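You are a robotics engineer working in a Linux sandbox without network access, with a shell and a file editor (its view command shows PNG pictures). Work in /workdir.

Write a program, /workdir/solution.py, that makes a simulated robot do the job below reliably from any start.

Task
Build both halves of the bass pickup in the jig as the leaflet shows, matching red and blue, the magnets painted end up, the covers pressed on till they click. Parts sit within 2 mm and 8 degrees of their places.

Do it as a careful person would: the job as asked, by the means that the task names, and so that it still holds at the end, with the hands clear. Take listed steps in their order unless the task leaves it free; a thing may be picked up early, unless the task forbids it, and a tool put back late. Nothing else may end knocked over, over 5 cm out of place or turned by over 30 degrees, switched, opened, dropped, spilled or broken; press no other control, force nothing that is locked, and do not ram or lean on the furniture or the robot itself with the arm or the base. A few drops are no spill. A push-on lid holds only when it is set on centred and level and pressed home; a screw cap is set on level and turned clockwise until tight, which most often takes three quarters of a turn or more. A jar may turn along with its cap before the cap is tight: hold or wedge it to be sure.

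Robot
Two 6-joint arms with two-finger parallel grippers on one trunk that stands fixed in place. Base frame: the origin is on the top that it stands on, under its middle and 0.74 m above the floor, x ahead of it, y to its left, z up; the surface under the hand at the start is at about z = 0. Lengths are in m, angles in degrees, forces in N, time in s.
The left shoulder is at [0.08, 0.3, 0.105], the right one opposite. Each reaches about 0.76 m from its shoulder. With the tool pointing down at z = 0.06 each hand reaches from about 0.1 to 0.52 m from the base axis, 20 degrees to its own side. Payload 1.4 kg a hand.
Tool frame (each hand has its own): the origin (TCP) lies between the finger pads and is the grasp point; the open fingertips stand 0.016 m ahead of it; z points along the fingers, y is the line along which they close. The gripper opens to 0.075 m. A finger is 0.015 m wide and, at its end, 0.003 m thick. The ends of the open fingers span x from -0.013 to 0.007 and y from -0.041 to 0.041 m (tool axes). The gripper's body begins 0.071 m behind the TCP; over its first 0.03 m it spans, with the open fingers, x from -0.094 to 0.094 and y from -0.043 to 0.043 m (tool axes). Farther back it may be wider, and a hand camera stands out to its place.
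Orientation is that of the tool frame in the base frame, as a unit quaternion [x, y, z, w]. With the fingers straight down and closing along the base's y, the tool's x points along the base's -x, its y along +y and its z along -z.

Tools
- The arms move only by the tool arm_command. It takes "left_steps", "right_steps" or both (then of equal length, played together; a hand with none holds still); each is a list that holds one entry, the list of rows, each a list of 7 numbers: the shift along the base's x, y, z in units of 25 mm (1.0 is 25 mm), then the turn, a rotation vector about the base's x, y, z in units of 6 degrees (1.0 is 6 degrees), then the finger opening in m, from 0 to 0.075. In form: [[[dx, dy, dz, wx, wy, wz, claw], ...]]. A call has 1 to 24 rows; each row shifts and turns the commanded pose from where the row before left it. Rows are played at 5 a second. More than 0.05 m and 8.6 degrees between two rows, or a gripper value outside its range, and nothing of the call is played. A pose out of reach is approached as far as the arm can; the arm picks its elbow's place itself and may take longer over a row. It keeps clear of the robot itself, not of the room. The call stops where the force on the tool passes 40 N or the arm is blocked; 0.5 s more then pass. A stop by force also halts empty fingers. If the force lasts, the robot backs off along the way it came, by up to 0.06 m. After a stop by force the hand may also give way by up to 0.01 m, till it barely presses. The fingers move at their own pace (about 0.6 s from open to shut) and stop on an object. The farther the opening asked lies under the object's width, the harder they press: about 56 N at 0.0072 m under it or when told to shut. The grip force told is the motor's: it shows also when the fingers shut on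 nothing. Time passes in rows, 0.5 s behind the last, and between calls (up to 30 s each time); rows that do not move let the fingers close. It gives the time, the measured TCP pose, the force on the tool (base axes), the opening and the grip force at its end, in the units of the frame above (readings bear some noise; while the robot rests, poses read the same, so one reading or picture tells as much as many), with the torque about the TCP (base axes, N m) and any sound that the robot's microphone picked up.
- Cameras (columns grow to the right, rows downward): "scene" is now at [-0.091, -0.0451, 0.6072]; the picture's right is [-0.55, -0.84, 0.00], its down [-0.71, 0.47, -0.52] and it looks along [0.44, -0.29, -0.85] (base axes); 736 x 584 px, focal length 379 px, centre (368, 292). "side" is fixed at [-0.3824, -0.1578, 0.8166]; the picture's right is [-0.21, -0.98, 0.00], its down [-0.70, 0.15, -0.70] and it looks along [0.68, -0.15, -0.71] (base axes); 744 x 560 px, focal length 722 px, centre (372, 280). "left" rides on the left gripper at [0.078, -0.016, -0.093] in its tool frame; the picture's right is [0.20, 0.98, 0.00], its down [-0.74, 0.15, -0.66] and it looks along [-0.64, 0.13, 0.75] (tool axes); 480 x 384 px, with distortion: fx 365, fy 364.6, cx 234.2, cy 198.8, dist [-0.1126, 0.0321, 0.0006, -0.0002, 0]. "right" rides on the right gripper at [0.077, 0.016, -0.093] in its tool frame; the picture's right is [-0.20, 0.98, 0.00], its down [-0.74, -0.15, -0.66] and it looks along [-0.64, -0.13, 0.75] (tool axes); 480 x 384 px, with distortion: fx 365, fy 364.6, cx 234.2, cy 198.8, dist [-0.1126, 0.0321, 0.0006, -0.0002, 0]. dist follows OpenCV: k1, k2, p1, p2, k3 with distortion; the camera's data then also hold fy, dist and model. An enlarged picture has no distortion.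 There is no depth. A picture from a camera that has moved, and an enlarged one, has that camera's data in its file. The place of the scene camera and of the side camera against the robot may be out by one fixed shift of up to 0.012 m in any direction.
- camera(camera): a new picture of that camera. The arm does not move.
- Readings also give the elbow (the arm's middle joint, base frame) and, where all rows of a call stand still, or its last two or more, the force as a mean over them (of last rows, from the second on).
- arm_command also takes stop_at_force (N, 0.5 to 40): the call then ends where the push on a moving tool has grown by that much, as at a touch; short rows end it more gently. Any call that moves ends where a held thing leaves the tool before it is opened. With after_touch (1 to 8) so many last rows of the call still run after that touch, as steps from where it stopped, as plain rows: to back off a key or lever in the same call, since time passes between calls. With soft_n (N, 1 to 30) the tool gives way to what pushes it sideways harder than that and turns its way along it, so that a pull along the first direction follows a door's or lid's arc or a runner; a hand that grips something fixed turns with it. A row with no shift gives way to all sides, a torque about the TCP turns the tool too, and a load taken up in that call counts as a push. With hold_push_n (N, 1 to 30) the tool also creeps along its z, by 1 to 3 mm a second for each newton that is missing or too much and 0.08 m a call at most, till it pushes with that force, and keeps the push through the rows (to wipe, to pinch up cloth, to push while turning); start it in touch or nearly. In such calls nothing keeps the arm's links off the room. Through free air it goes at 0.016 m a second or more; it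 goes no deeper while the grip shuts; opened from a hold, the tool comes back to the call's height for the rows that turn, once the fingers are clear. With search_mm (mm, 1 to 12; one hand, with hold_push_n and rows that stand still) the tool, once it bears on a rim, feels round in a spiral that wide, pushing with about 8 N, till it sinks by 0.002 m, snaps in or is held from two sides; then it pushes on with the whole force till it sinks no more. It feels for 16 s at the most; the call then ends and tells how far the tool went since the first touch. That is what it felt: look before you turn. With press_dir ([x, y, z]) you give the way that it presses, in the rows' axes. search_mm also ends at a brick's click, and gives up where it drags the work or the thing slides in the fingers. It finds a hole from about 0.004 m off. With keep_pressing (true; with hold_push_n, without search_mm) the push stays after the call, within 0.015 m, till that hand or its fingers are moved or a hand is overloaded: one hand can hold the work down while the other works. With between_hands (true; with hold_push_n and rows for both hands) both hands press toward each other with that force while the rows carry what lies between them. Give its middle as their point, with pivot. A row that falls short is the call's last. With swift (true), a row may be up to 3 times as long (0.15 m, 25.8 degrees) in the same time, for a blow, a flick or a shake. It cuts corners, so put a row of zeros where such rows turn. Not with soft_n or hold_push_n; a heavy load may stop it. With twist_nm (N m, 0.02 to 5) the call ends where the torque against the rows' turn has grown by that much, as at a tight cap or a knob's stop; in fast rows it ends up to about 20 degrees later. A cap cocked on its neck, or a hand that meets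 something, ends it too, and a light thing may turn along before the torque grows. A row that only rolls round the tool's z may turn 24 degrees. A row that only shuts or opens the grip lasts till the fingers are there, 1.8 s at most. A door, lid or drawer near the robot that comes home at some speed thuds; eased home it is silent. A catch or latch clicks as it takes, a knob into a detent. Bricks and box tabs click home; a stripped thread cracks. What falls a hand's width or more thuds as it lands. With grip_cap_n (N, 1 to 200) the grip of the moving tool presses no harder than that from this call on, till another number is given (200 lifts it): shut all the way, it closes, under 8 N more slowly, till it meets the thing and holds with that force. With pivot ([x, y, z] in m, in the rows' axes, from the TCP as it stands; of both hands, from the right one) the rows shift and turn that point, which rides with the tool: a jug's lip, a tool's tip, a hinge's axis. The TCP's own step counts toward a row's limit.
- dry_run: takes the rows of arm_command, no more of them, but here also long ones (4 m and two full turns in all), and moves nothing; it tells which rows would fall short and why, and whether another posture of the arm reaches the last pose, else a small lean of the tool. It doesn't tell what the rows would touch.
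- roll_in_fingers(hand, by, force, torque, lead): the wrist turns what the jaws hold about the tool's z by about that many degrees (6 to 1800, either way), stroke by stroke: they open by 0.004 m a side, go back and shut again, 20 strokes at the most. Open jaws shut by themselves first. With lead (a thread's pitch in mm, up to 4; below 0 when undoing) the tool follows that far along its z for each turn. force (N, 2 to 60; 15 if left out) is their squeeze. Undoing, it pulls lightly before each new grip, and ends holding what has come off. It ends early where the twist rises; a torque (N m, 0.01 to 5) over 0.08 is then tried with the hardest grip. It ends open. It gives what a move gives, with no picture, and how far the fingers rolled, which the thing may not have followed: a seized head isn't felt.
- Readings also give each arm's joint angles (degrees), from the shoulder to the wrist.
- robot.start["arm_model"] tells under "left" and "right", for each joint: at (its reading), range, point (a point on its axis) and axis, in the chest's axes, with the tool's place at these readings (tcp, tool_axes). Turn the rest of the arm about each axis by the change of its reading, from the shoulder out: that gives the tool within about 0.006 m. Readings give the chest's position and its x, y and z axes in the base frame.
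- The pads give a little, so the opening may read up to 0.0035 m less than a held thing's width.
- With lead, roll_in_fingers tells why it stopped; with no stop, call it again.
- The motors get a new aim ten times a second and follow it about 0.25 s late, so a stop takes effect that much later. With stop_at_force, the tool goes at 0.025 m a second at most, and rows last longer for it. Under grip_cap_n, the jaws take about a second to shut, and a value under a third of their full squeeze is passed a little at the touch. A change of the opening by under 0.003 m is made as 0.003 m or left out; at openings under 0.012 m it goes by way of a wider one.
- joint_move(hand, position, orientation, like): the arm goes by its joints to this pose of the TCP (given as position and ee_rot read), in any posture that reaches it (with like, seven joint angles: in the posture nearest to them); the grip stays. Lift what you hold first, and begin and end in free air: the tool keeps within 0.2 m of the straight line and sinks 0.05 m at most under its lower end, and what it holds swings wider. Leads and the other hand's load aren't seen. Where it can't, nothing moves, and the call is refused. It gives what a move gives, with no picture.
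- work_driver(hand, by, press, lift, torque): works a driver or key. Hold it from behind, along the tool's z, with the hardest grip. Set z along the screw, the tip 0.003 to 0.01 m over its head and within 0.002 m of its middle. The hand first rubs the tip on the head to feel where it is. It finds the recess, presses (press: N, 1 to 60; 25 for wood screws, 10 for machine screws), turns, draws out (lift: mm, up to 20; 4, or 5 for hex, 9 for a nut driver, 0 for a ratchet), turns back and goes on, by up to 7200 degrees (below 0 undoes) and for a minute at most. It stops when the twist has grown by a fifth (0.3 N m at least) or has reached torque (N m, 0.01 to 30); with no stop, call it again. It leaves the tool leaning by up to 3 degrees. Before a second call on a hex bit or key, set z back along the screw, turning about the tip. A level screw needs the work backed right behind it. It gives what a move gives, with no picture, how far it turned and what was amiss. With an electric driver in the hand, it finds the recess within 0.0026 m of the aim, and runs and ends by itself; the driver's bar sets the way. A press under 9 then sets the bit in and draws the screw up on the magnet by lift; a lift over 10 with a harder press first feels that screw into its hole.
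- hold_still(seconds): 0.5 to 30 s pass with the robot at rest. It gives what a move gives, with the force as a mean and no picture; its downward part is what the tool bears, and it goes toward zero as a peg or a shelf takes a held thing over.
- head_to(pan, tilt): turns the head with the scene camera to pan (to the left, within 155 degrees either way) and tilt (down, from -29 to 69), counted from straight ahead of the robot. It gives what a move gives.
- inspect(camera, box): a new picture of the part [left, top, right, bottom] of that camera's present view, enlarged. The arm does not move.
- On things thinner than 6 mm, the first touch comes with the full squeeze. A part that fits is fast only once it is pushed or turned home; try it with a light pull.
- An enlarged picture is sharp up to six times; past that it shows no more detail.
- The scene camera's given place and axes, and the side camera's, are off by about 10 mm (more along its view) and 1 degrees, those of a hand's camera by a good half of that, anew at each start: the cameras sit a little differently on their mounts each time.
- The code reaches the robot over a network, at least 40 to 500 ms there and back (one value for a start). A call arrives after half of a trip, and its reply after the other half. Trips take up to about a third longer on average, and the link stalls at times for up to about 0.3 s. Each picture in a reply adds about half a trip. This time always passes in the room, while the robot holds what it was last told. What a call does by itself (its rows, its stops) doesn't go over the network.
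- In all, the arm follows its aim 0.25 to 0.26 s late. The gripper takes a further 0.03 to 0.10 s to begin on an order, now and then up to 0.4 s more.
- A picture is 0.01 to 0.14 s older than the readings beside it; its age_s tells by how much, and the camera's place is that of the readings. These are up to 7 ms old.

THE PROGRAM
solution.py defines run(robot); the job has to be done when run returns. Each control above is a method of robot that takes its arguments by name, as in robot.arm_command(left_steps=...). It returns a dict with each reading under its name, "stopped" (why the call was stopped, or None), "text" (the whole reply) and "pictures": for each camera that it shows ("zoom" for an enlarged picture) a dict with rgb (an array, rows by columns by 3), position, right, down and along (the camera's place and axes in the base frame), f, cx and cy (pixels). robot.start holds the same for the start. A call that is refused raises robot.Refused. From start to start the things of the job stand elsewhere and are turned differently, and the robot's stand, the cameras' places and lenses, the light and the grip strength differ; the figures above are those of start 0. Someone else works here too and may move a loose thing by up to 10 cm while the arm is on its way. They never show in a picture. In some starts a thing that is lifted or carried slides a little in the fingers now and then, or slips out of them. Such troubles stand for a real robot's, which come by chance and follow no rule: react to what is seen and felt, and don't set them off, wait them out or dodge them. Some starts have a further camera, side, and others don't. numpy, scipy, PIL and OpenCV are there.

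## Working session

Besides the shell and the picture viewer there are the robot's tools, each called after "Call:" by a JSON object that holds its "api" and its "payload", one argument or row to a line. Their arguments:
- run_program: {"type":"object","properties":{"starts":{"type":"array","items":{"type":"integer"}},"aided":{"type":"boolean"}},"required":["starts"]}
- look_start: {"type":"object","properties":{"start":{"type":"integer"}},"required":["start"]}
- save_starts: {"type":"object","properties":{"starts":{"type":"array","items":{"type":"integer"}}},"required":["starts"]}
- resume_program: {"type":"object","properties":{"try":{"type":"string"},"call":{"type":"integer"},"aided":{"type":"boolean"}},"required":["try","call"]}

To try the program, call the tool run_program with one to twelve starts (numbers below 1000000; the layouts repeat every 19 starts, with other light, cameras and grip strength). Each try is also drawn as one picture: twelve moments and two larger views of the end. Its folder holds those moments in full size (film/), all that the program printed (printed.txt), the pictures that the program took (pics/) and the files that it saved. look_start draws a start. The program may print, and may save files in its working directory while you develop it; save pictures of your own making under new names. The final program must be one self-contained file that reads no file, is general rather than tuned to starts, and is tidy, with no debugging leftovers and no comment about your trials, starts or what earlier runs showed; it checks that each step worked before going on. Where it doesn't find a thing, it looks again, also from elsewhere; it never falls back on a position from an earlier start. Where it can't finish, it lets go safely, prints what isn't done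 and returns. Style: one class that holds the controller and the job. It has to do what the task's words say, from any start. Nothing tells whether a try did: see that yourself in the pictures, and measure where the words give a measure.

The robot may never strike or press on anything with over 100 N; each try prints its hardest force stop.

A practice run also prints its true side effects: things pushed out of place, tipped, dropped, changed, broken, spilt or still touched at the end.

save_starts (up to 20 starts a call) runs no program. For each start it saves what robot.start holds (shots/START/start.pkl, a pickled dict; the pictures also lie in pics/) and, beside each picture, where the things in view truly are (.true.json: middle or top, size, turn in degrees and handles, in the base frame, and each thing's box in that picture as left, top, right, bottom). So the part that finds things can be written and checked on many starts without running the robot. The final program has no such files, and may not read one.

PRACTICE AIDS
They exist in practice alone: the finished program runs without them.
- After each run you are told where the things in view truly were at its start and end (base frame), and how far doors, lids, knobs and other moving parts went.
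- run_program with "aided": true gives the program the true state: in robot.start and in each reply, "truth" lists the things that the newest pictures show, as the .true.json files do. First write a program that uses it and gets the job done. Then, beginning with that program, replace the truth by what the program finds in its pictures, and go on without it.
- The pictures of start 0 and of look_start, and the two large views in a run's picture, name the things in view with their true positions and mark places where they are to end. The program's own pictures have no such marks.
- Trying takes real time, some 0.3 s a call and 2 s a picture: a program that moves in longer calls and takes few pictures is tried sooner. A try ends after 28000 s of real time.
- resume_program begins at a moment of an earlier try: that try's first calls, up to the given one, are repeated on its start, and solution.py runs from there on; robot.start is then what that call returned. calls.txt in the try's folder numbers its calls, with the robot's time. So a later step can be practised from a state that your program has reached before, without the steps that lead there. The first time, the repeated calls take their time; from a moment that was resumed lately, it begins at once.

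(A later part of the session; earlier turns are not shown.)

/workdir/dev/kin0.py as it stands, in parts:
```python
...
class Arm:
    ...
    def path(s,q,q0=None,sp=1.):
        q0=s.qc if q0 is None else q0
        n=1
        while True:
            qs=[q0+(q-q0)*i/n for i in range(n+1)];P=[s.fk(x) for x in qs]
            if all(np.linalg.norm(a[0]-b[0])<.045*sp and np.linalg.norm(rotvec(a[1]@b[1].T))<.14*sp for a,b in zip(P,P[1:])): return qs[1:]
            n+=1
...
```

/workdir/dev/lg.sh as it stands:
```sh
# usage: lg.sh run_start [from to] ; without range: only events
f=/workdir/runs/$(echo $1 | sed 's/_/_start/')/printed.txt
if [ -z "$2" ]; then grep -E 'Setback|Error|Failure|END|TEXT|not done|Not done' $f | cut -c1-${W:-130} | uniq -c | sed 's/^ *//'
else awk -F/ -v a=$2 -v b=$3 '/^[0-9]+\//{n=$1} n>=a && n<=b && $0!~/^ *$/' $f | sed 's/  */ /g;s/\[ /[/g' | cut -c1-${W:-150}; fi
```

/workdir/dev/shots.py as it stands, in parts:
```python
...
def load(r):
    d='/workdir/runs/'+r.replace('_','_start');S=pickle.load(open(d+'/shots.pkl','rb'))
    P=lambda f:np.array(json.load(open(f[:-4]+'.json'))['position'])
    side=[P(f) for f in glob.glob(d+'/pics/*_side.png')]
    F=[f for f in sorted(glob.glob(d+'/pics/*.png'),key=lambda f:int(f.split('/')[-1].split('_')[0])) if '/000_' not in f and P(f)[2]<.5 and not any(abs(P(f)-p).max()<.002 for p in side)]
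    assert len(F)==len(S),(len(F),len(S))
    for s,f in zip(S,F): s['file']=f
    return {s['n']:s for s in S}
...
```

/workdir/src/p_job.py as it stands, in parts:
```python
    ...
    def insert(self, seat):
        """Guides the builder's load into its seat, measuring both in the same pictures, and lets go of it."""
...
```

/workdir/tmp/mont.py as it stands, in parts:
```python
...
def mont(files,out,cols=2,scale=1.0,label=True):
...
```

```bash
cd /workdir && sh dev/lg.sh 017_98 60 150; cat runs/017_start98/calls.txt | sed -n 20,40p | cut -c1-160; cat dev/view.py dev/shots.py; ls runs/017_start98 runs/017_start98/pics | head -60
```

```text
60/111 hover plate [401.1 -29.5 0. ] right direct tilt 0 open 52 cost 0 q [43. 40. 61. 79. 89. -77.]
61/111 reloc 0.61 [-6.9 -0.3 0.5 -0.1 -0.2 -0.1] z 0.5 true [396, -47, 0, 0] 120.0 0
65/118 reloc 0.85 [-6.1 1.6 -1. -0.8 1.9 -0.1] z -0.4 true [396, -47, 0, 0] 120.0 0
Setback: the fingers missed the plate
77/142 SEARCH
79/149 off [-8.5 0.1 6.3] park
97/151 found _hol(171,-33,0|1.6) _hol(483,-332,0|1.4) _cov(253,-201,0|1.7) _cov(300,-277,0|1.6) rcoi(155,-143,0|1.7) bcoi(514,-179,0|1.8) _pla(401,-29
100/184 hover plate [401.1 -29.5 0. ] right direct tilt 18 open 52 cost 11 q [34. 38. 65. 77. 72. -85.]
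101/184 reloc 0.70 [-14.1 -0.7 -2.8 -0. 0.6 -0.4] z -2.8 true [396, -47, 0, 0] 120.0 0
104/189 reloc 0.64 [-0.6 2.2 -0.2 -0.1 -1.6 0.7] z -3.0 true [396, -47, 0, 0] 120.0 0
Setback: the fingers missed the plate
113/207 SEARCH
115/215 off [-5.2 -3.2 3.7] park
133/216 found _hol(171,-33,0|1.6) _hol(482,-332,0|1.3) _cov(253,-201,0|1.7) _cov(300,-277,0|1.6) rcoi(155,-143,0|1.7) bcoi(514,-179,0|1.8) _pla(401,-2
136/248 hover plate [401. -29.5 0. ] right RELAY tilt 20 open 52 cost 12 q [22. 39. 69. 76. 70. 82.]
137/248 reloc 0.98 [-5.9 -6.8 2.2 0.3 -1. 0.2] z 2.2 true [396, -47, 0, 0] 120.0 0
140/253 reloc 0.94 [0.5 1.1 -0.3 0.3 -0.6 -0.1] z 1.9 true [396, -47, 0, 0] 120.0 0
Setback: the fingers missed the plate
Traceback (most recent call last):
 File "solution.py", line 1525, in run
 try: getattr(e,'work',e.build)()
 ~~~~~~~~~~~~~~~~~~~~~~~~~^^
 File "solution.py", line 1509, in work
 if int(os.getcwd().split('start')[-1])<DROPS: return s.build()
 ~~~~~~~^^
 File "solution.py", line 1401, in build
 plates = {half: self.install("plate", None, half, None, pose(*NESTS[half], JIG_TOP)) for half in NESTS}
 ~~~~~~~~~~~~^^^^^^^^^^^^^^^^^^^^^^^^^^^^^^^^^^^^^^^^^^^^^^^^^^^^^^^^
 File "solution.py", line 1506, in install
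 s.log('INSTALL',kind,half);return super().install(kind,colour,half,*a)
 ~~~~~~~~~~~~~~~^^^^^^^^^^^^^^^^^^^^^
 File "solution.py", line 1394, in install
 raise Failure("too many setbacks")
<run_path>.Failure: too many setbacks
147/268 END built 0 real 347 cpu 65
20 21.7 s inspect
21 35.3 s dry_run
22 40.1 s arm_command
23 40.6 s camera
24 41.5 s camera
25 44.3 s dry_run
26 48.4 s arm_command
27 48.9 s inspect
28 49.8 s camera
29 55.4 s arm_command
30 55.8 s inspect
31 58.5 s arm_command
32 61.9 s arm_command
33 63.4 s hold_still
34 64.5 s joint_move
35 66.0 s hold_still
36 67.1 s joint_move
37 68.6 s arm_command
38 71.5 s arm_command
39 77.0 s arm_command
40 78.5 s head_to
import sys,pickle,glob,cv2,numpy as np
sys.path.insert(0,'/workdir/tmp');from mont import mont
# usage: view.py scale cols run:n1,n2 ...
import os
if os.path.exists('/workdir/tmp/a.png'): os.remove('/workdir/tmp/a.png')
sys.path.insert(0,'/workdir/dev');from shots import load
sc=float(sys.argv[1]);ims=[]
for a in sys.argv[3:]:
    r,ns=a.split(':');S=load(r)
    for n in ns.split(','):
        raw=n.endswith('r');n=int(n.rstrip('r'));im=cv2.imread(S[n]['file']);im=cv2.resize(im,None,fx=sc,fy=sc,interpolation=cv2.INTER_AREA if sc<1 else cv2.INTER_CUBIC);s=S.get(n,dict(fits=[],tag=''))
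        for k,f in enumerate([] if raw else s['fits']):
            for u in f['px']: cv2.circle(im,tuple(int(x) for x in np.clip(((u+.5)*sc-.5)*16,-1e6,1e6)),12,[(0,255,0),(255,255,0),(255,0,255),(0,255,255)][k%4],-1,cv2.LINE_AA,4)
        cv2.putText(im,'%s:%d %s %s'%(r,n,s['tag'].split(' ')[-1],' '.join('%.2f'%f['share'] for f in s['fits'][:4])),(3,12),0,.4,(0,255,255),1);ims.append(im)
mont(ims,'/workdir/tmp/a.png',int(sys.argv[2]))
import glob,pickle,json,cv2,os,numpy as np
def load(r):
    d='/workdir/runs/'+r.replace('_','_start');S=pickle.load(open(d+'/shots.pkl','rb'))
    P=lambda f:np.array(json.load(open(f[:-4]+'.json'))['position'])
    side=[P(f) for f in glob.glob(d+'/pics/*_side.png')]
    F=[f for f in sorted(glob.glob(d+'/pics/*.png'),key=lambda f:int(f.split('/')[-1].split('_')[0])) if '/000_' not in f and P(f)[2]<.5 and not any(abs(P(f)-p).max()<.002 for p in side)]
    assert len(F)==len(S),(len(F),len(S))
    for s,f in zip(S,F): s['file']=f
    return {s['n']:s for s in S}
def pic(s):
    p=json.load(open(s['file'][:-4]+'.json'));p['rgb']=cv2.imread(s['file'])[:,:,::-1].copy();return p
runs/017_start98:
calls.txt
film
film.png
moves.pkl
pics
printed.txt
shots.pkl
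solution.py

runs/017_start98/pics:
000_left.json
000_left.png
000_right.json
000_right.png
000_scene.json
000_scene.png
000_side.json
000_side.png
005_scene.json
005_scene.png
006_zoom.json
006_zoom.png
007_zoom.json
007_zoom.png
008_zoom.json
008_zoom.png
009_zoom.json
009_zoom.png
010_zoom.json
010_zoom.png
011_zoom.json
011_zoom.png
012_zoom.json
012_zoom.png
013_zoom.json
013_zoom.png
015_zoom.json
015_zoom.png
016_zoom.json
016_zoom.png
017_zoom.json
017_zoom.png
018_zoom.json
018_zoom.png
019_zoom.json
019_zoom.png
020_zoom.json
020_zoom.png
021_zoom.json
021_zoom.png
022_zoom.json
022_zoom.png
027_right.json
027_right.png
029_right.json
029_right.png
033_zoom.json
033_zoom.png
034_right.json
```

```bash
cd /workdir && python3 dev/view.py 1 3 017_98:23,24,27,30,137,140; python3 - <<E
import pickle
import numpy as np
np.set_printoptions(precision=1,suppress=True,linewidth=200)
S=pickle.load(open('runs/017_start98/shots.pkl','rb'))
for s in S[:2]: print(s['n'],[round(f['share'],2) for f in s['fits']])
for t in S[1]['truth']: print(t['name'],t['centre'],t['yaw'])
E
```

```text
23 [np.float64(0.46)]
24 [np.float64(0.31), np.float64(0.99), np.float64(0.19), np.float64(0.12), np.float64(0.46), np.float64(0.12), np.float64(0.26), np.float64(0.99), np.float64(0.15)]
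base plate [0.396, -0.047, 0.004] 120.0
red coil [0.151, -0.162, 0.007] -30.0
red magnet [0.283, 0.073, 0.009] -166.0
red magnet [0.154, -0.04, 0.015] -42.0
red magnet [0.231, -0.031, 0.009] -52.0
red magnet [0.321, -0.025, 0.009] -50.0
base plate [0.616, -0.362, 0.004] 106.0
blue coil [0.51, -0.195, 0.007] 25.0
blue magnet [0.447, -0.129, 0.009] 136.0
blue magnet [0.463, -0.243, 0.009] -10.0
blue magnet [0.415, -0.419, 0.009] 86.0
blue magnet [0.485, -0.287, 0.009] 149.0
pickup cover [0.249, -0.219, 0.006] 82.0
pickup cover [0.296, -0.295, 0.006] -22.0
magnet holder [0.166, -0.052, 0.006] -42.0
magnet holder [0.479, -0.349, 0.006] -45.0
```

View /workdir/tmp/a.png

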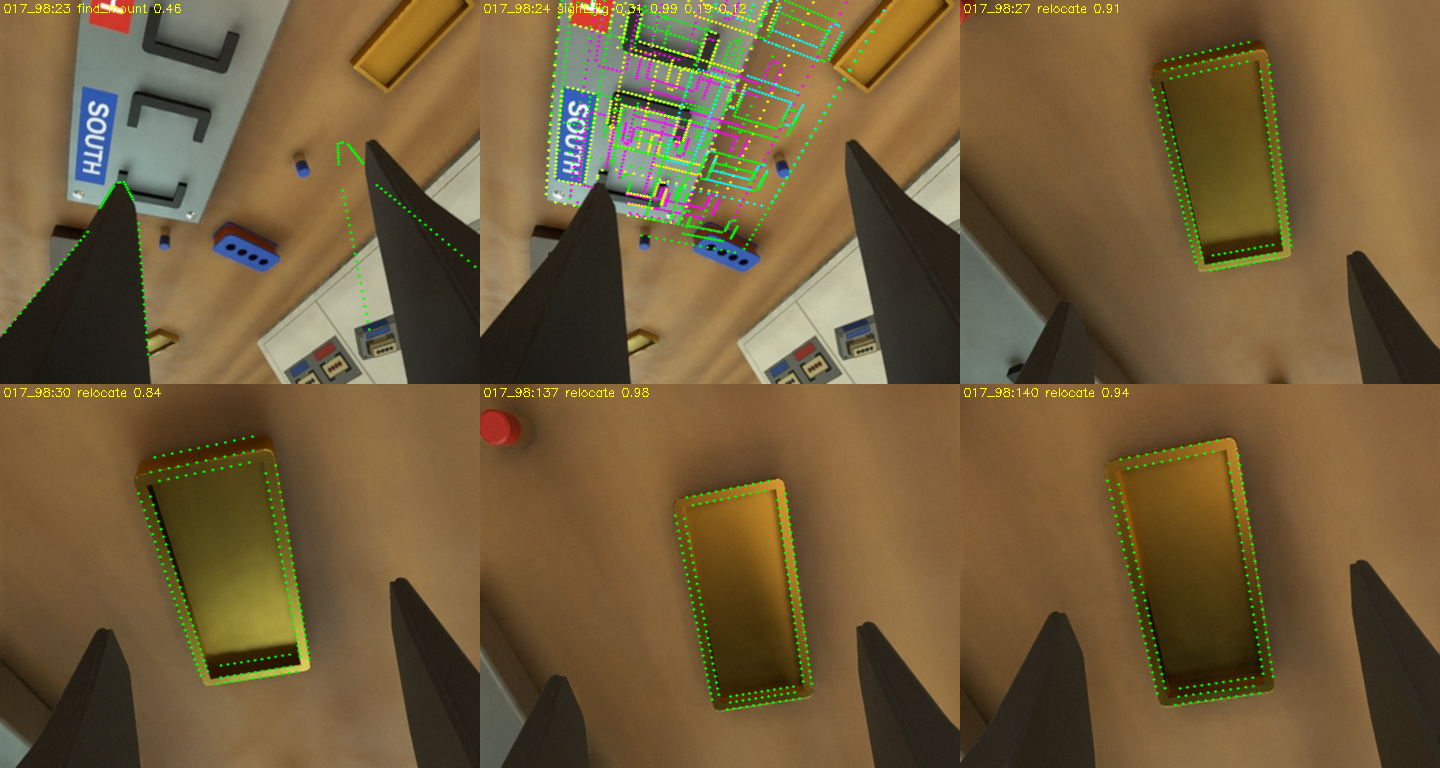

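```bash
cd /workdir && python3 - <<E
import pickle,json
import numpy as np
np.set_printoptions(precision=2,suppress=True,linewidth=200)
S=pickle.load(open('runs/017_start98/shots.pkl','rb'))
for s in S[:6]: print(s['n'],s['gap'],s['tag'])
print(json.load(open('runs/017_start98/pics/027_right.json')))
print(json.load(open('runs/017_start96/pics/000_right.json')))
E
python3 - <<E
import sys;sys.path.insert(0,'/workdir/tmp');from mont import mont
import cv2
mont([cv2.imread('/workdir/runs/017_start%s/pics/%s.png'%a) for a in [(98,'000_right'),(98,'000_left'),(98,'027_right'),(96,'000_right'),(96,'000_left'),(99,'000_right')]],'/workdir/tmp/a.png',3)
E
grep -h ' cal ' runs/01[3-7]*/printed.txt | cut -c1-150 | sed 's/  */ /g' | awk '{print $3,$(NF-2),$(NF-1),$NF}' | sort | uniq | head -50
```

```text
23 75.0 engage calibrate find_mount
24 75.0 calibrate sight_jig
27 52.1 pick relocate
28 52.1 install fetch pick
30 52.1 pick relocate
61 52.1 pick relocate
{'position': [0.2882, -0.1152, 0.2133], 'right': [0.4316, 0.9015, 0.0313], 'down': [0.6723, -0.3446, 0.6552], 'along': [0.6015, -0.2616, -0.7548], 'f': 365.0, 'cx': 234.2, 'cy': 198.8, 'fy': 364.6, 'dist': [-0.1126, 0.0321, 0.0006, -0.0002, 0], 'model': 'radial', 'age_s': 0.036}
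{'position': [0.3224, -0.2802, 0.216], 'right': [0.1911, 0.9814, 0.0186], 'down': [0.7451, -0.1574, 0.648], 'along': [0.6389, -0.11, -0.7614], 'f': 365.0, 'cx': 234.2, 'cy': 198.8, 'fy': 364.6, 'dist': [-0.1126, 0.0321, 0.0006, -0.0002, 0], 'model': 'radial', 'age_s': 0.016}
left -17.8 -106. ]
left -18. -90. ]
left -18.2 -90. ]
left -18.3 -90. ]
left -18.4 -90. ]
left -18.5 -90. ]
left 67.6 -12.6 -82.5]
left 67.7 -12.5 -82.4]
left 67.7 -17.2 -90.5]
left 67.7 -18.4 -89.9]
left 67.8 -18.4 -89.9]
left 67.8 -18.5 -89.9]
left 67.9 -17.7 -90.1]
left 67.9 -18.3 -89.9]
left 67.9 -18.4 -89.9]
left 67.9 -18.5 -89.9]
left 73.1 -18.3 -90.1]
left 73.5 -14.7 -94.4]
left 75. -11.3 -84.3]
left 82.3 -23.6 -107.1]
left 83.3 -13.2 -97.5]
left 83.3 -13.2 -97.7]
left 83.3 -13.3 -97.5]
left 83.3 -13.3 -97.6]
left 83.3 -13.4 -97.4]
left 83.4 -13.2 -97.6]
left 83.4 -13.2 -97.7]
left 83.4 -13.3 -97.7]
left 83.5 -13.1 -97.6]
left 83.6 -13.4 -97.4]
left 86.5 -18.1 -106.1]
right 15.5 -93. ]
right 17.4 -92. ]
right 72.7 15.6 -96.7]
right 74.2 18.3 -91.4]
right 74.3 17.6 -95.3]
right 77.6 10.5 -94.6]
right 77.7 14.1 -90.9]
right 78.6 15.6 -93.4]
right 80.3 16.4 -96.4]
right 85.1 15.6 -96.5]
right 87.7 15.8 -99.8]
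```

View /workdir/tmp/a.png

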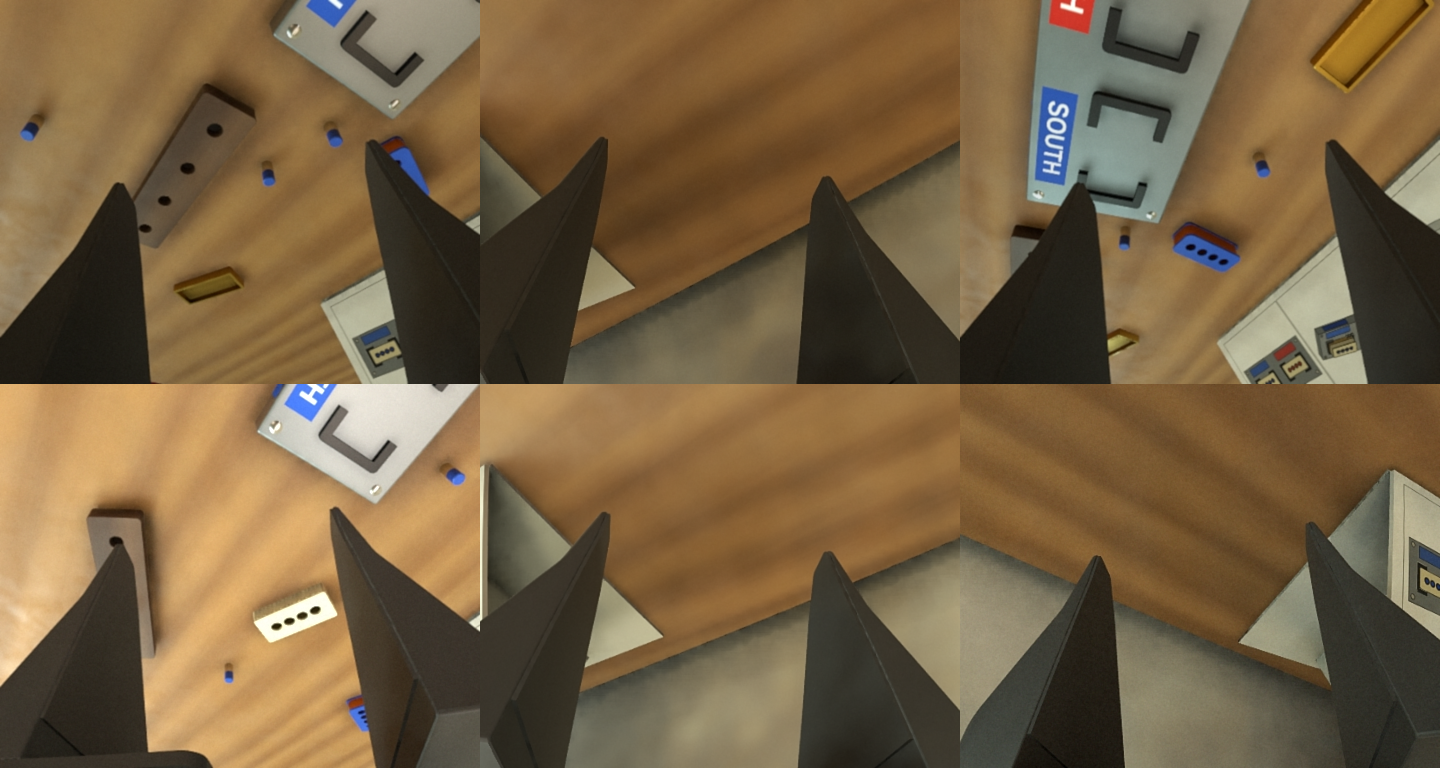

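```bash
cd /workdir && sh dev/lg.sh 017_99 25 36; echo ..; sh dev/lg.sh 017_99 165 180; echo ..; sh dev/lg.sh 017_99 430 475; echo == 104; sh dev/lg.sh 017_104 300 350 
```

```text
27/45 reloc 0.85 [-0.2 0.2 -1.1 0.3 0.9 -0.2] z -1.5 true [399, 62, 0, 0] -18.0 0
33/57 TEXT stopped in row 10 (left hand): the held thing left the tool; the commanded pose is now the measured one
33/57 off [37.9 -18.9 -4.2] travel
Setback: the left arm stopped: stopped in row 10 (left hand): the held thing left the tool; the commanded pose is now the measured one
..
165/263 m 0.93 0.82 [-0.6 -1. -1.3 -1.4 0.8 -0.3] F [-0.4 -1.2 1.2] true [292, 101, 21, 21] -135.0 0
168/267 CHECK 0.91 1.00 1.00 [-0.4 -0.1 -0.7 -0.2 0.4 -0.1] [0.4 -0.3 0. 0. 0. -0.3] true [292, 101, 21, 21] -135.0 0
168/267 INSTALL coil blue
170/272 hover coil [134.2 159.3 0. ] left direct tilt 0 open 46 cost 0 q [51. -14. 128. 66. 90. 49.]
171/272 reloc 1.00 [0.5 0.2 -0.3 -0.3 -0.3 -0.3] z -0.3 true [142, 144, 0, 0] -3.0 0
174/278 reloc 1.00 [-0.6 -0.3 -0.1 -0.7 -0.4 0.1] z -0.4 true [142, 144, 0, 0] -3.0 0
177/284 TEXT stopped in row 6 (left hand): the held thing left the tool; the commanded pose is now the measured one
Setback: the left arm stopped: stopped in row 6 (left hand): the held thing left the tool; the commanded pose is now the measured one
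..
430/671 hover magnet [-61.8 72.9 0. ] left RELAY tilt 30 open 30 cost 18 q [146. 3. 124. 60. 119. -78.]
431/671 reloc 0.66 [-8.8 -4.3 -1.1 0.1 1. -0. ] z -1.1 true [-56, 57, 0, -1] -155.0 0
434/674 reloc 0.79 [0. 1.2 1.3 -0.2 0.3 -0. ] z 0.3 true [-56, 57, 0, -1] -155.0 0
443/689 hold 0.92 [0.7 1.1 0.3 0.2 0.7 0.1] gap 6.5
445/694 TEXT stopped in row 12 (left hand): the held thing left the tool; the commanded pose is now the measured one
445/694 off [-3.2 -7.7 -3. ] travel
Setback: the left arm stopped: stopped in row 12 (left hand): the held thing left the tool; the commanded pose is now the measured one
450/699 SEARCH
452/709 off [-1.5 -0.8 7.2] park
463/710 found _hol(377,241,0|1.8) _hol(210,-77,0|1.7) _cov(229,266,0|1.6) _cov(326,-17,0|1.6) bmag(-3,112,0|1.6)
466/732 hover magnet [-2.7 111.7 0. ] left direct tilt 10 open 30 cost 6 q [125. -18. 133. 63. 100. -99.]
467/732 reloc 0.53 [-1.4 -3. 0.6 1.2 -1.2 -0. ] z 0.0 true [0, 100, 0, -6] -102.0 90
Setback: the magnet is not where it was
471/737 SEARCH
== 104
300/459 m 0.72 0.86 [0.1 0.7 17. 0.2 -0.4 0. ] F [0.1 -0.5 -1.2] true [309, 185, 39, 40] 68.0 2
303/463 m 0.72 0.87 [-0.2 -0.9 2.7 -0.6 -0. -0. ] F [1.3 -0.5 1.4] true [308, 186, 25, 24] 67.0 2
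306/467 CHECK 0.99 [0. -0. 0. 0. 0. 0.] true [308, 186, 21, 20] 66.0 0
306/467 INSTALL magnet blue
309/477 hover magnet [95.3 179.1 6. ] left direct tilt 0 open 30 cost 0 q [46. -35. 138. 76. 90. 76.]
310/477 reloc 0.85 [-1.7 -2.1 2. -1.1 0.7 -0. ] z 8.0 true [108, 188, 6, 6] -119.0 0
313/482 reloc 0.86 [-1. 0.3 0.8 -1.2 0.7 -0. ] z 8.8 true [108, 188, 6, 6] -119.0 0
314/483 TEXT left hand out of reach, approached as far as the arm can: row 2 (row 2: the arm would meet the robot's body; short by 0.003 m and 0.0 deg
314/483 off [1.3 -1.5 8.5] straight
Setback: the left arm could not follow
319/490 SEARCH
331/496 found _hol(104,193,0|1.7) _hol(429,372,0|1.8) _cov(248,-24,0|1.5) _cov(283,474,0|1.6) bmag(95,179,6|1.9) bmag(148,2,0|1.8) bmag(36,77,0|1.7)
332/496 DRY left hand would fall short: row 22, 23, 24 (row 22: the arm would meet the robot's body; short by 0.006 m and 0.0 degrees; no clear postur
333/496 DRY left hand would fall short: row 23, 24 (row 23: the arm would meet the robot's body; short by 0.018 m and 0.0 degrees; no clear posture re
334/496 DRY left hand would fall short: row 23, 24 (row 23: the arm would meet the robot's body; short by 0.018 m and 0.0 degrees; no clear posture re
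335/496 DRY left hand would fall short: row 23, 24 (row 23: the arm would meet the robot's body; short by 0.018 m and 0.0 degrees; no clear posture re
337/516 hover magnet [95.3 179. 6. ] left direct tilt 0 open 30 cost 0 q [54. -27. 135. 73. 91. 39.]
338/516 reloc 0.86 [-2.9 -1.6 1.7 -1. 1. -0. ] z 7.7 true [108, 188, 6, 6] -119.0 0
340/520 TEXT left hand out of reach, approached as far as the arm can: row 2 (row 2: the arm would meet the robot's body; short by 0.007 m and 0.0 deg
340/520 off [-0.2 6.6 27.6] straight
Setback: the left arm could not follow
344/524 SEARCH
```

```bash
cd /workdir && grep -n -E 'INSTALL|Setback' runs/017_start101/printed.txt | cut -c1-80; grep -E 'INSTALL|Setback' runs/017_start109/printed.txt | cut -c1-80; grep -h 'out of reach' runs/017*/printed.txt
```

```text
7:27/49 INSTALL plate red
17:63/114 INSTALL plate blue
27:96/172 INSTALL coil red
59:Setback: the coil would not go in
95:Setback: the coil would not go in
131:Setback: the coil would not go in
161:520/858 INSTALL coil blue
171:547/904 INSTALL magnet red
181:585/970 INSTALL magnet red
190:609/1014 INSTALL magnet red
200:636/1063 INSTALL magnet red
210:664/1112 INSTALL magnet blue
220:693/1165 INSTALL magnet blue
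230:727/1223 INSTALL magnet blue
239:750/1267 INSTALL magnet blue
249:773/1307 INSTALL cover red
270:Setback: the cover did not click
290:Setback: the cover is not where it was
304:Setback: the cover is not where it was
313:Setback: the cover is not where it was
325:    s.log('INSTALL',kind,half);return super().install(kind,colour,half,*a)
27/40 INSTALL plate red
74/115 INSTALL plate blue
109/172 INSTALL coil red
Setback: the right arm could not follow
Setback: the right arm could not follow
490/440 INSTALL coil blue
Setback: the coil would not go in
636/640 INSTALL magnet red
662/680 INSTALL magnet red
694/729 INSTALL magnet red
731/786 INSTALL magnet red
756/822 INSTALL magnet blue
786/871 INSTALL magnet blue
825/936 INSTALL magnet blue
859/994 INSTALL magnet blue
887/1040 INSTALL cover red
Setback: the cover did not click
Setback: the cover would not go in
Setback: the cover would not go in
Setback: the cover would not go in
    s.log('INSTALL',kind,half);return super().install(kind,colour,half,*a)
314/483 TEXT left hand out of reach, approached as far as the arm can: row 2 (row 2: the arm would meet the robot's body; short by 0.003 m and 0.0 degrees)
340/520 TEXT left hand out of reach, approached as far as the arm can: row 2 (row 2: the arm would meet the robot's body; short by 0.007 m and 0.0 degrees)
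223/233 TEXT right hand out of reach, approached as far as the arm can: row 1 (row 1: the arm would meet the robot's body; short by 0.004 m and 1.0 degrees)
301/289 TEXT right hand out of reach, approached as far as the arm can: row 1 (row 1: the arm would meet the robot's body; short by 0.008 m and 2.0 degrees)
```

```bash
cd /workdir && W=125 sh dev/lg.sh 017_101 52 200 
```

```text
52/95 m 0.85 0.86 [0. -2.5 9.5 -0.9 1.7 0.2] F [0.4 -0.2 0.5] true [325, -129, 27, 28] 135.0 2
60/108 m 0.84 0.85 [-0.2 -0.3 -0.5 -0.3 0.3 -0. ] F [1.8 0.1 2.9] true [324, -131, 18, 18] 135.0 0
63/114 CHECK 0.84 0.91 0.90 [0.3 -0. -0.4 0. -0.1 0.1] [-0.3 0.3 0. 0. 0. -0.1] true [324, -131, 18, 18] 135.0 0
63/114 INSTALL plate blue
65/120 hover plate [556.4 -417.9 0. ] right direct tilt 18 open 52 cost 11 q [-10. 55. 35. 75. 101. 35.]
66/120 reloc 0.85 [-3.3 4.1 0.1 -0.2 0.9 -0.6] z 0.1 true [560, -404, 0, 0] 132.0 0
69/125 reloc 0.84 [0.7 1.2 0.4 -0.3 0.8 0.1] z 0.5 true [560, -404, 0, 0] 132.0 0
81/147 hold 0.84 [-0.7 -0.1 -0.1 -0.6 -1. -0. ] gap 29.0
81/147 m 0.84 0.86 [1. -1.4 35.9 -0.4 0.9 -0.1] F [1.8 0.6 0. ] true [392, -197, 54, 54] 135.0 1
83/151 m 0.91 0.84 [1.7 -1.1 7.1 -0. -0.2 0.3] F [0.8 -0.8 0.2] true [391, -197, 26, 26] 135.0 0
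89/161 m 0.88 0.81 [0.2 1.3 6.6 0.5 0.2 0.2] F [-1.1 -0.5 0.8] true [390, -200, 25, 25] 135.0 1
93/167 m 0.86 0.80 [-0.4 -0.2 -0.3 -0.3 0.5 -0. ] F [0.8 0.4 -0.2] true [392, -199, 18, 18] 135.0 0
96/172 CHECK 0.81 0.90 0.92 [0.6 -0.1 -0.6 -0. -0.4 0.1] [-0.2 0.2 0. 0. 0. -0. ] true [392, -199, 18, 18] 135.0 0
96/172 INSTALL coil red
98/180 hover coil [428.9 -71.9 0. ] right direct tilt 10 open 46 cost 6 q [33. 40. 60. 70. 87. -20.]
99/180 reloc 0.99 [0.7 -1.7 0. -0.6 -1. 0.5] z 0.0 true [431, -58, 0, 0] 53.0 0
102/185 reloc 1.00 [-1. 0.6 0.4 -0.2 -0.9 0.1] z 0.4 true [431, -58, 0, 0] 53.0 0
109/199 hold 0.91 [0.1 -0.1 0.2 0.1 -0.9 -0.1] gap 23.4
109/199 m 0.91 0.79 [1.1 -2.9 31.4 -0.8 -0.8 -0.1] F [1.1 1.1 -1. ] true [322, -133, 53, 53] -45.0 1
112/205 m 0.92 0.86 [1.5 -0.3 7.9 -0.1 0.2 -0.2] F [0.1 0.3 -0.9] true [324, -131, 30, 30] -45.0 1
116/211 m 0.94 0.82 [1.6 1.1 8.4 0.2 0.3 -0.3] F [0.4 -0.2 -0.7] true [325, -130, 30, 31] -45.0 1
124/225 m 0.96 0.83 [-0.6 0.1 3.6 0.6 -0. 0.5] F [0.7 0.7 4.3] true [322, -129, 25, 26] -45.0 1
127/228 hold 0.96 [0.3 0.1 -0.4 -0.2 0.2 0.1] gap 23.4
127/228 m 0.96 0.82 [-1.5 -0.6 13.8 0.6 0.3 0.4] F [0.1 0.2 -1. ] true [322, -129, 35, 36] -45.0 1
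130/233 m 0.95 0.83 [0.8 -0.7 8.5 -0.2 -0.2 0.1] F [0. 0.4 -0.6] true [323, -131, 30, 31] -46.0 0
132/236 m 0.95 0.83 [0.8 1.1 8.9 0.3 0. -0.1] F [-0.2 0.1 -0.7] true [324, -129, 31, 31] -46.0 0
137/244 m 0.93 0.87 [-0.5 -0.8 3.6 0.3 0.2 -0. ] F [1.4 -0.3 4. ] true [321, -129, 25, 26] -46.0 1
140/247 hold 0.95 [0.3 0.1 -0.3 -0.1 0.2 0. ] gap 23.4
140/247 m 0.95 0.83 [-1.4 -2.2 14.2 0.5 0.2 0. ] F [-0.6 -0.7 -1.8] true [320, -130, 36, 36] -46.0 1
142/250 m 0.94 0.82 [0.8 2. 6.3 -0.3 0. -0.1] F [-1.1 0.7 -0.4] true [324, -129, 28, 28] -46.0 0
147/258 m 0.93 0.82 [-0.1 0.9 6.8 -0.7 0.2 0.1] F [-0.4 -1. -0.6] true [323, -129, 29, 29] -46.0 1
149/263 off [-0.3 -0.2 7.2] straight
150/263 m 0.93 0.87 [-0. 0.4 3.9 0.9 -0.3 0.3] F [0.8 0.4 4.2] true [322, -129, 26, 26] -46.0 1
153/266 hold 0.95 [0.3 0.1 -0.4 -0.2 0.2 0.1] gap 23.4
153/266 m 0.95 0.83 [-0.4 -0. 13.5 1.3 -0.1 0.2] F [-1. -0.6 -1.8] true [322, -129, 35, 35] -46.0 1
155/269 m 0.93 0.83 [0.5 0.2 9.2 -0.1 -0.2 0.2] F [-0.5 0.1 0.1] true [323, -130, 31, 31] -46.0 0
158/273 m 0.94 0.83 [0. 1. 9.3 -0. -0. 0.1] F [-1.4 -1.3 -0.6] true [323, -129, 31, 31] -46.0 0
160/278 off [-1.9 0.1 6.8] straight
161/278 m 0.94 0.83 [-0.4 -0.1 3.9 0.7 -0.2 0.2] F [-0.1 -1.4 3.1] true [322, -129, 26, 26] -46.0 1
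164/281 hold 0.95 [0.3 0.1 -0.3 -0.2 0.2 0.1] gap 23.4
164/281 m 0.95 0.82 [-0.7 -0.2 14.5 1.1 -0.1 0.1] F [-0.9 -0.5 -1.7] true [322, -129, 36, 36] -46.0 1
166/285 m 0.94 0.81 [-0.5 0.2 7.7 -0.4 0. -0. ] F [-0.7 -1. -1.3] true [322, -129, 29, 30] -46.0 0
172/294 m 0.92 0.83 [0.8 0. 7.9 -0.6 -0.5 -0. ] F [-1.2 -1. -2.5] true [323, -130, 30, 30] -46.0 0
179/308 off [0.1 -2.3 6.7] straight
180/308 m 0.94 0.86 [0.4 0. 3.4 0.6 0.2 0.3] F [1.1 0.8 3. ] true [322, -130, 25, 26] -46.0 1
Setback: the coil would not go in
187/318 hold 0.91 [0.4 0.2 -0.5 -0.3 0.2 0.1] gap 23.4
191/327 hold 0.97 [0.1 -0. -0.1 0.1 0.2 0. ] gap 23.4
196/339 put down [200. -58. 0.]
196/339 SEARCH
197/344 off [-4.9 0.9 5.1] park
```

```bash
cd /workdir && python3 dev/view.py 1.4 2 017_101:63,109,116,150
```

```text
(no output)
```

View /workdir/tmp/a.png

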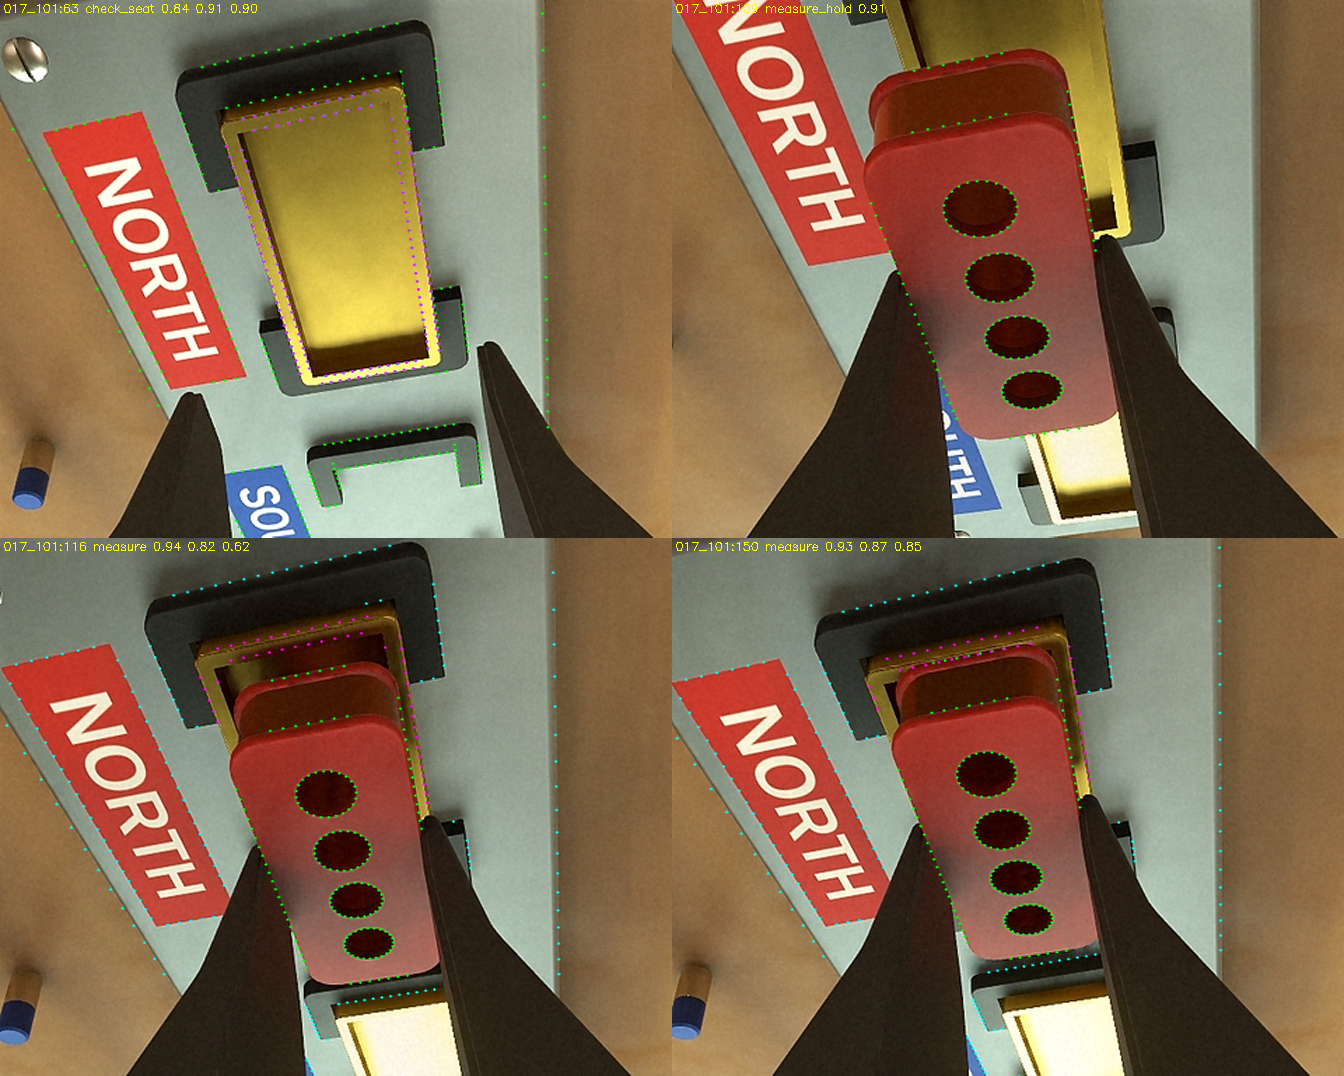

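```bash
cd /workdir && sh dev/lg.sh 017_109 109 440 | sed 's/^[0-9/]* DRY.*(row [0-9]*: \([^;]*\);.*/DRY \1/' | uniq -c | cut -c5-140 | head -50; grep -h lying runs/017_start91*/printed.txt | cut -c1-170; python3 - <<E
import sys;sys.path.insert(0,'dev')
from shots import load
for r in('017_912','017_917'): print([(n,s['tag'].split()[-1]) for n,s in load(r).items() if s['tag'].endswith('work')])
E
```

```text
  1 109/172 CHECK 0.84 0.84 0.90 [-0.2 -0. 0.2 -0.2 -0.4 -0. ] [-0.4 0.2 0. 0. 0. 0.1] true [321, -199, 18, 18] -45.0 0
  1 109/172 INSTALL coil red
 81 DRY the arm would meet the robot's body
  1 193/213 hover coil [64.6 -146.2 0. ] right direct tilt 10 open 46 cost 6 q [105. -14. 130. 71. 96. -35.]
  1 194/213 reloc 0.99 [9.5 -3.8 2.8 -0.1 -0.6 -0.1] z 2.8 true [68, -157, 0, 0] 140.0 0
 20 DRY the arm would meet the robot's body
  1 217/224 hover coil [59.8 -137.2 2.8] right direct tilt 10 open 46 cost 12 q [92. -29. 135. 66. 83. -48.]
  1 218/224 reloc 0.98 [-0.6 -2.3 0.5 -0.6 -0.9 -0.1] z 3.3 true [68, -157, 0, 0] 140.0 0
  1 221/229 reloc 1.00 [-0.5 -0.2 -0.3 -0.2 -1.1 -0.2] z 3.0 true [68, -157, 0, 0] 140.0 0
  1 223/233 TEXT right hand out of reach, approached as far as the arm can: row 1 (row 1: the arm would meet the robot's body; short by 
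  1 Setback: the right arm could not follow
  1 228/239 SEARCH
  1 248/248 found _hol(95,-74,0|1.7) _hol(300,-400,0|1.5) _cov(392,-115,0|1.7) _cov(260,63,0|1.6) rcoi(65,-146,0|1.8) bcoi(397,-304,0|1.
 48 DRY the arm would meet the robot's body
  1 298/285 hover coil [64.7 -146.1 0. ] right RELAY tilt 0 open 75 cost 15 q [77. -20. 133. 67. 90. 27.]
  1 299/285 reloc 0.87 [7.4 -5.3 1.7 -0. -0. -0.9] z 1.7 true [68, -157, 0, 0] 140.0 0
  1 301/289 TEXT right hand out of reach, approached as far as the arm can: row 1 (row 1: the arm would meet the robot's body; short by 
  1 301/289 off [3.8 -9.5 34.4] straight
  1 Setback: the right arm could not follow
  1 306/295 SEARCH
  1 325/302 found _hol(95,-74,0|1.7) _hol(300,-400,0|1.5) _cov(392,-115,0|1.7) _cov(260,63,0|1.6) rcoi(65,-146,0|1.8) bcoi(397,-304,0|1.
112 DRY the arm would meet the robot's body
  1 440/358 hover coil [64.6 -146.1 0. ] right RELAY tilt 20 open 75 cost 27 q [70. 0. 122. 76. 83. 19.]
106/148 lying {'name': 'red magnet', 'centre': [0.181, -0.037, 0.004], 'size': [0.008, 0.008, 0.019], 'yaw': 85.0, 'tilt': 90, 'foot_top_z': [-0.001, 0.009]}
114/171 lying {'name': 'red magnet', 'centre': [0.259, -0.084, 0.004], 'size': [0.008, 0.008, 0.019], 'yaw': 88.0, 'tilt': 90, 'foot_top_z': [-0.001, 0.009]}
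122/178 lying {'name': 'blue magnet', 'centre': [0.339, -0.144, 0.022], 'size': [0.008, 0.008, 0.019], 'yaw': 79.0, 'tilt': 90, 'foot_top_z': [0.017, 0.027]}
108/170 lying {'name': 'red magnet', 'centre': [0.433, 0.357, 0.004], 'size': [0.008, 0.008, 0.019], 'yaw': -177.0, 'tilt': 90, 'foot_top_z': [-0.002, 0.01]}
116/196 lying {'name': 'red magnet', 'centre': [0.232, 0.036, 0.004], 'size': [0.008, 0.008, 0.019], 'yaw': 129.0, 'tilt': 90, 'foot_top_z': [0.0, 0.008]}
124/205 lying {'name': 'blue magnet', 'centre': [0.233, 0.019, 0.004], 'size': [0.008, 0.008, 0.019], 'yaw': 132.0, 'tilt': 90, 'foot_top_z': [-0.001, 0.009]}
132/213 lying {'name': 'blue magnet', 'centre': [0.325, 0.143, 0.022], 'size': [0.008, 0.008, 0.019], 'yaw': -81.0, 'tilt': 90, 'foot_top_z': [0.018, 0.026]}
[(40, 'work'), (54, 'work'), (69, 'work'), (86, 'work'), (109, 'work'), (110, 'work'), (113, 'work'), (114, 'work'), (117, 'work'), (118, 'work'), (121, 'work'), (122, 'work'), (125, 'work'), (126, 'work'), (129, 'work'), (130, 'work')]
[(42, 'work'), (56, 'work'), (74, 'work'), (89, 'work'), (111, 'work'), (112, 'work'), (115, 'work'), (116, 'work'), (119, 'work'), (120, 'work'), (123, 'work'), (124, 'work'), (127, 'work'), (128, 'work'), (131, 'work'), (132, 'work'), (135, 'work'), (136, 'work'), (139, 'work'), (140, 'work')]
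```

```bash
cd /workdir && python3 dev/view.py 0.75 4 017_912:110r,114r,118r,126r,130r 017_917:112r,116r,120r,128r,132r,136r,140r
```

```text
(no output)
```

View /workdir/tmp/a.png

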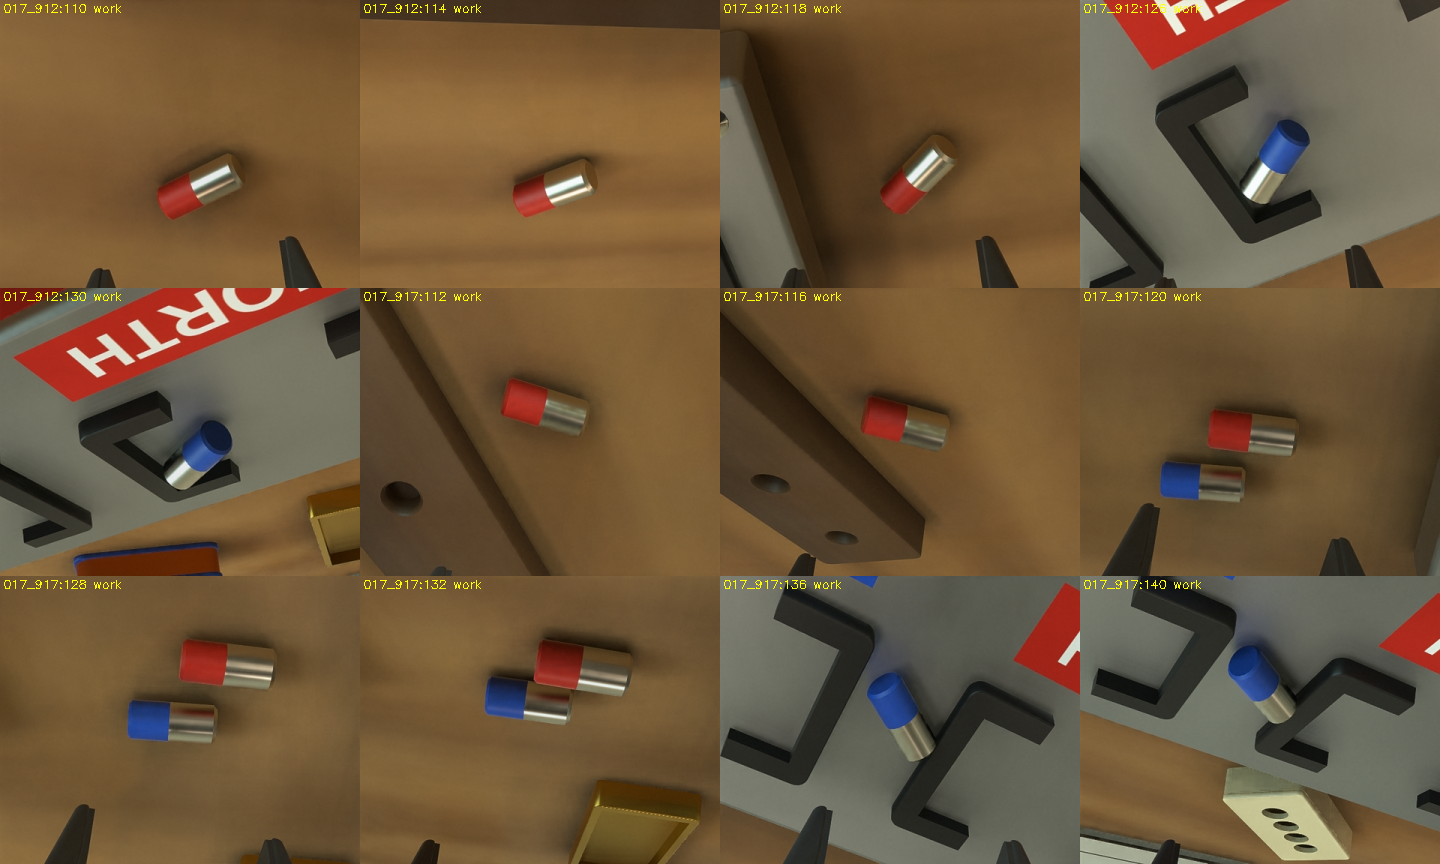

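```bash
cd /workdir && grep -H ' hold ' runs/01[4-7]*/printed.txt | tr -d '[]' | awk '{m=0;for(i=4;i<=9;i++){v=$i<0?-$i:$i;if(v>m)m=v}; if(m>2.2||$3<0.6)print}' | sed 's/runs.//;s/.printed.txt//;s/  */ /g' | head -30; W=120 sh dev/lg.sh 017_101 828 960 | grep -v DRY; W=140 sh dev/lg.sh 017_99 34 66 | grep -E 'reloc|hover';  W=140 sh dev/lg.sh 017_99 178 204 | grep -E 'reloc|hover'
```

```text
014_start66:44/58 hold 0.89 -1. 0.8 1.3 -0.4 2.9 -0.5 gap 29.2
015_start76:263/329 hold 0.58 1.1 0.5 -1.7 -0.3 1.4 0. gap 6.7
016_start83:163/209 hold 0.49 0.2 0.3 0.3 -0.2 0.2 0.3 gap 23.5
016_start83:166/213 hold 0.45 0. 0. -0. -0.1 -0. 0. gap 23.5
016_start90:103/156 hold 0.90 2.6 0.1 -1.2 -0.2 -2.1 -0.2 gap 29.5
016_start90:304/448 hold 0.86 -1.9 -0.3 1. 0.6 2.5 0.8 gap 29.5
017_start109:60/96 hold 0.86 -1.4 -0.1 0.4 0.3 2.5 0.3 gap 29.3
828/1409 press F [0.6 -0.5 36.7] [316.4 -147.9 46.2] lean 2.0 lead [0.2 7.8 6.7 -4.3 8.7 -0.3]
829/1411 press F [0.6 -1.5 7.5] [320.1 -146.6 53.1] lean 0.6 lead [0.3 0.4 0.8 -0.4 -0.4 -0.3]
Setback: the cover did not click
834/1419 SEARCH
835/1424 off [-6.5 -4.4 4.7] park
853/1425 found _hol(137,-121,0|1.5) _cov(582,-275,0|1.7)
855/1453 hover cover [582.2 -274.6 0. ] right RELAY tilt 35 open 52 cost 21 q [12. 54. 38. 75. 122. 66.]
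856/1453 reloc 0.97 [-0.9 2.2 0.4 -0.2 0.6 0.2] z 0.4 true [584, -260, 0, 0] -58.0 0
858/1458 off [-5.3 1.3 -13.5] straight
859/1460 off [-1.4 -0.3 -11.2] nudge
861/1463 reloc 0.96 [-1.4 1.5 0.1 0.4 0.8 -0.2] z 0.4 true [584, -260, 0, 0] -58.0 0
870/1480 hold 0.93 [-0.3 -0.1 -0.6 -0.2 -0.8 -0. ] gap 29.4
872/1485 off [0.5 0.2 8.2] travel
873/1485 hold 0.89 [0.2 -0.1 -0.2 0. 0.1 -0.2] gap 29.4
874/1489 off [2.8 -1.7 6.7] straight
875/1491 off [5.3 -0.9 5.3] nudge
876/1493 off [6. -0.9 4.1] nudge
877/1495 off [6.3 -0.4 3.5] nudge
882/1506 put down [346.2 -362.3 0. ]
884/1511 hover cover [346.2 -362.3 0. ] right direct tilt 0 open 52 cost 0 q [-10. 17. 98. 66. 90. 0.]
885/1511 reloc 0.56 [0.6 -5.3 -2.8 -0.1 0.7 1.5] z -2.8 true [350, -341, 0, 5] -8.0 24
888/1517 reloc 0.50 [-1.4 0.8 2.1 0. 0.4 0.1] z -2.8 true [350, -341, 0, 5] -8.0 24
Setback: the cover is not where it was
893/1525 SEARCH
894/1530 off [-7.4 5.9 3.9] park
958/1614 cal left 0.27 [0. 0. 0. 0. 0. 0.] [0. 0. 0.] [67.6 -12.6 -82.5]
54/91 hover plate [344.7 74.4 0. ] left direct tilt 0 open 42 cost 5 q [46. 27. 84. 69. 90. -79.]
55/91 reloc 0.99 [1.4 -0.7 0.6 -0.1 -0.4 -0.1] z 0.6 true [351, 57, 0, 0] 55.0 0
58/95 reloc 0.89 [-2.4 0.5 -0.6 0.2 0.1 -0.4] z 0.0 true [351, 57, 0, 0] 55.0 0
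197/314 hover coil [141.1 149.5 0. ] left direct tilt 0 open 46 cost 0 q [49. -13. 128. 65. 90. 64.]
198/314 reloc 1.00 [-0.4 -1.1 -0.3 -0.4 -0.3 -0.2] z -0.3 true [148, 133, 0, 0] 14.0 0
201/320 reloc 1.00 [-0.3 0.1 -0.1 -0.9 -0.4 0.1] z -0.4 true [148, 133, 0, 0] 14.0 0
```

```bash
cd /workdir && python3 dev/view.py 0.8 4 017_101:873r,885,886r,958r; grep -m1 found runs/017_start101/printed.txt
```

```text
20/10  found _hol(138,-121,0|1.5) _cov(582,-275,0|1.7) _cov(379,-20,0|1.7) rcoi(429,-72,0|1.7) bcoi(447,-313,0|1.7) _pla(481,-179,0|1.7) _pla(556,-418,0|1.8) rmag(153,-125,6|1.7) rmag(270,-20,0|1.7) rmag(174,8,0|1.7) rmag(345,-47,0|1.7) bmag(316,-393,0|1.9) bmag(298,-260,0|1.8) bmag(484,-383,0|1.8) bmag(460,-513,0|1.7)
```

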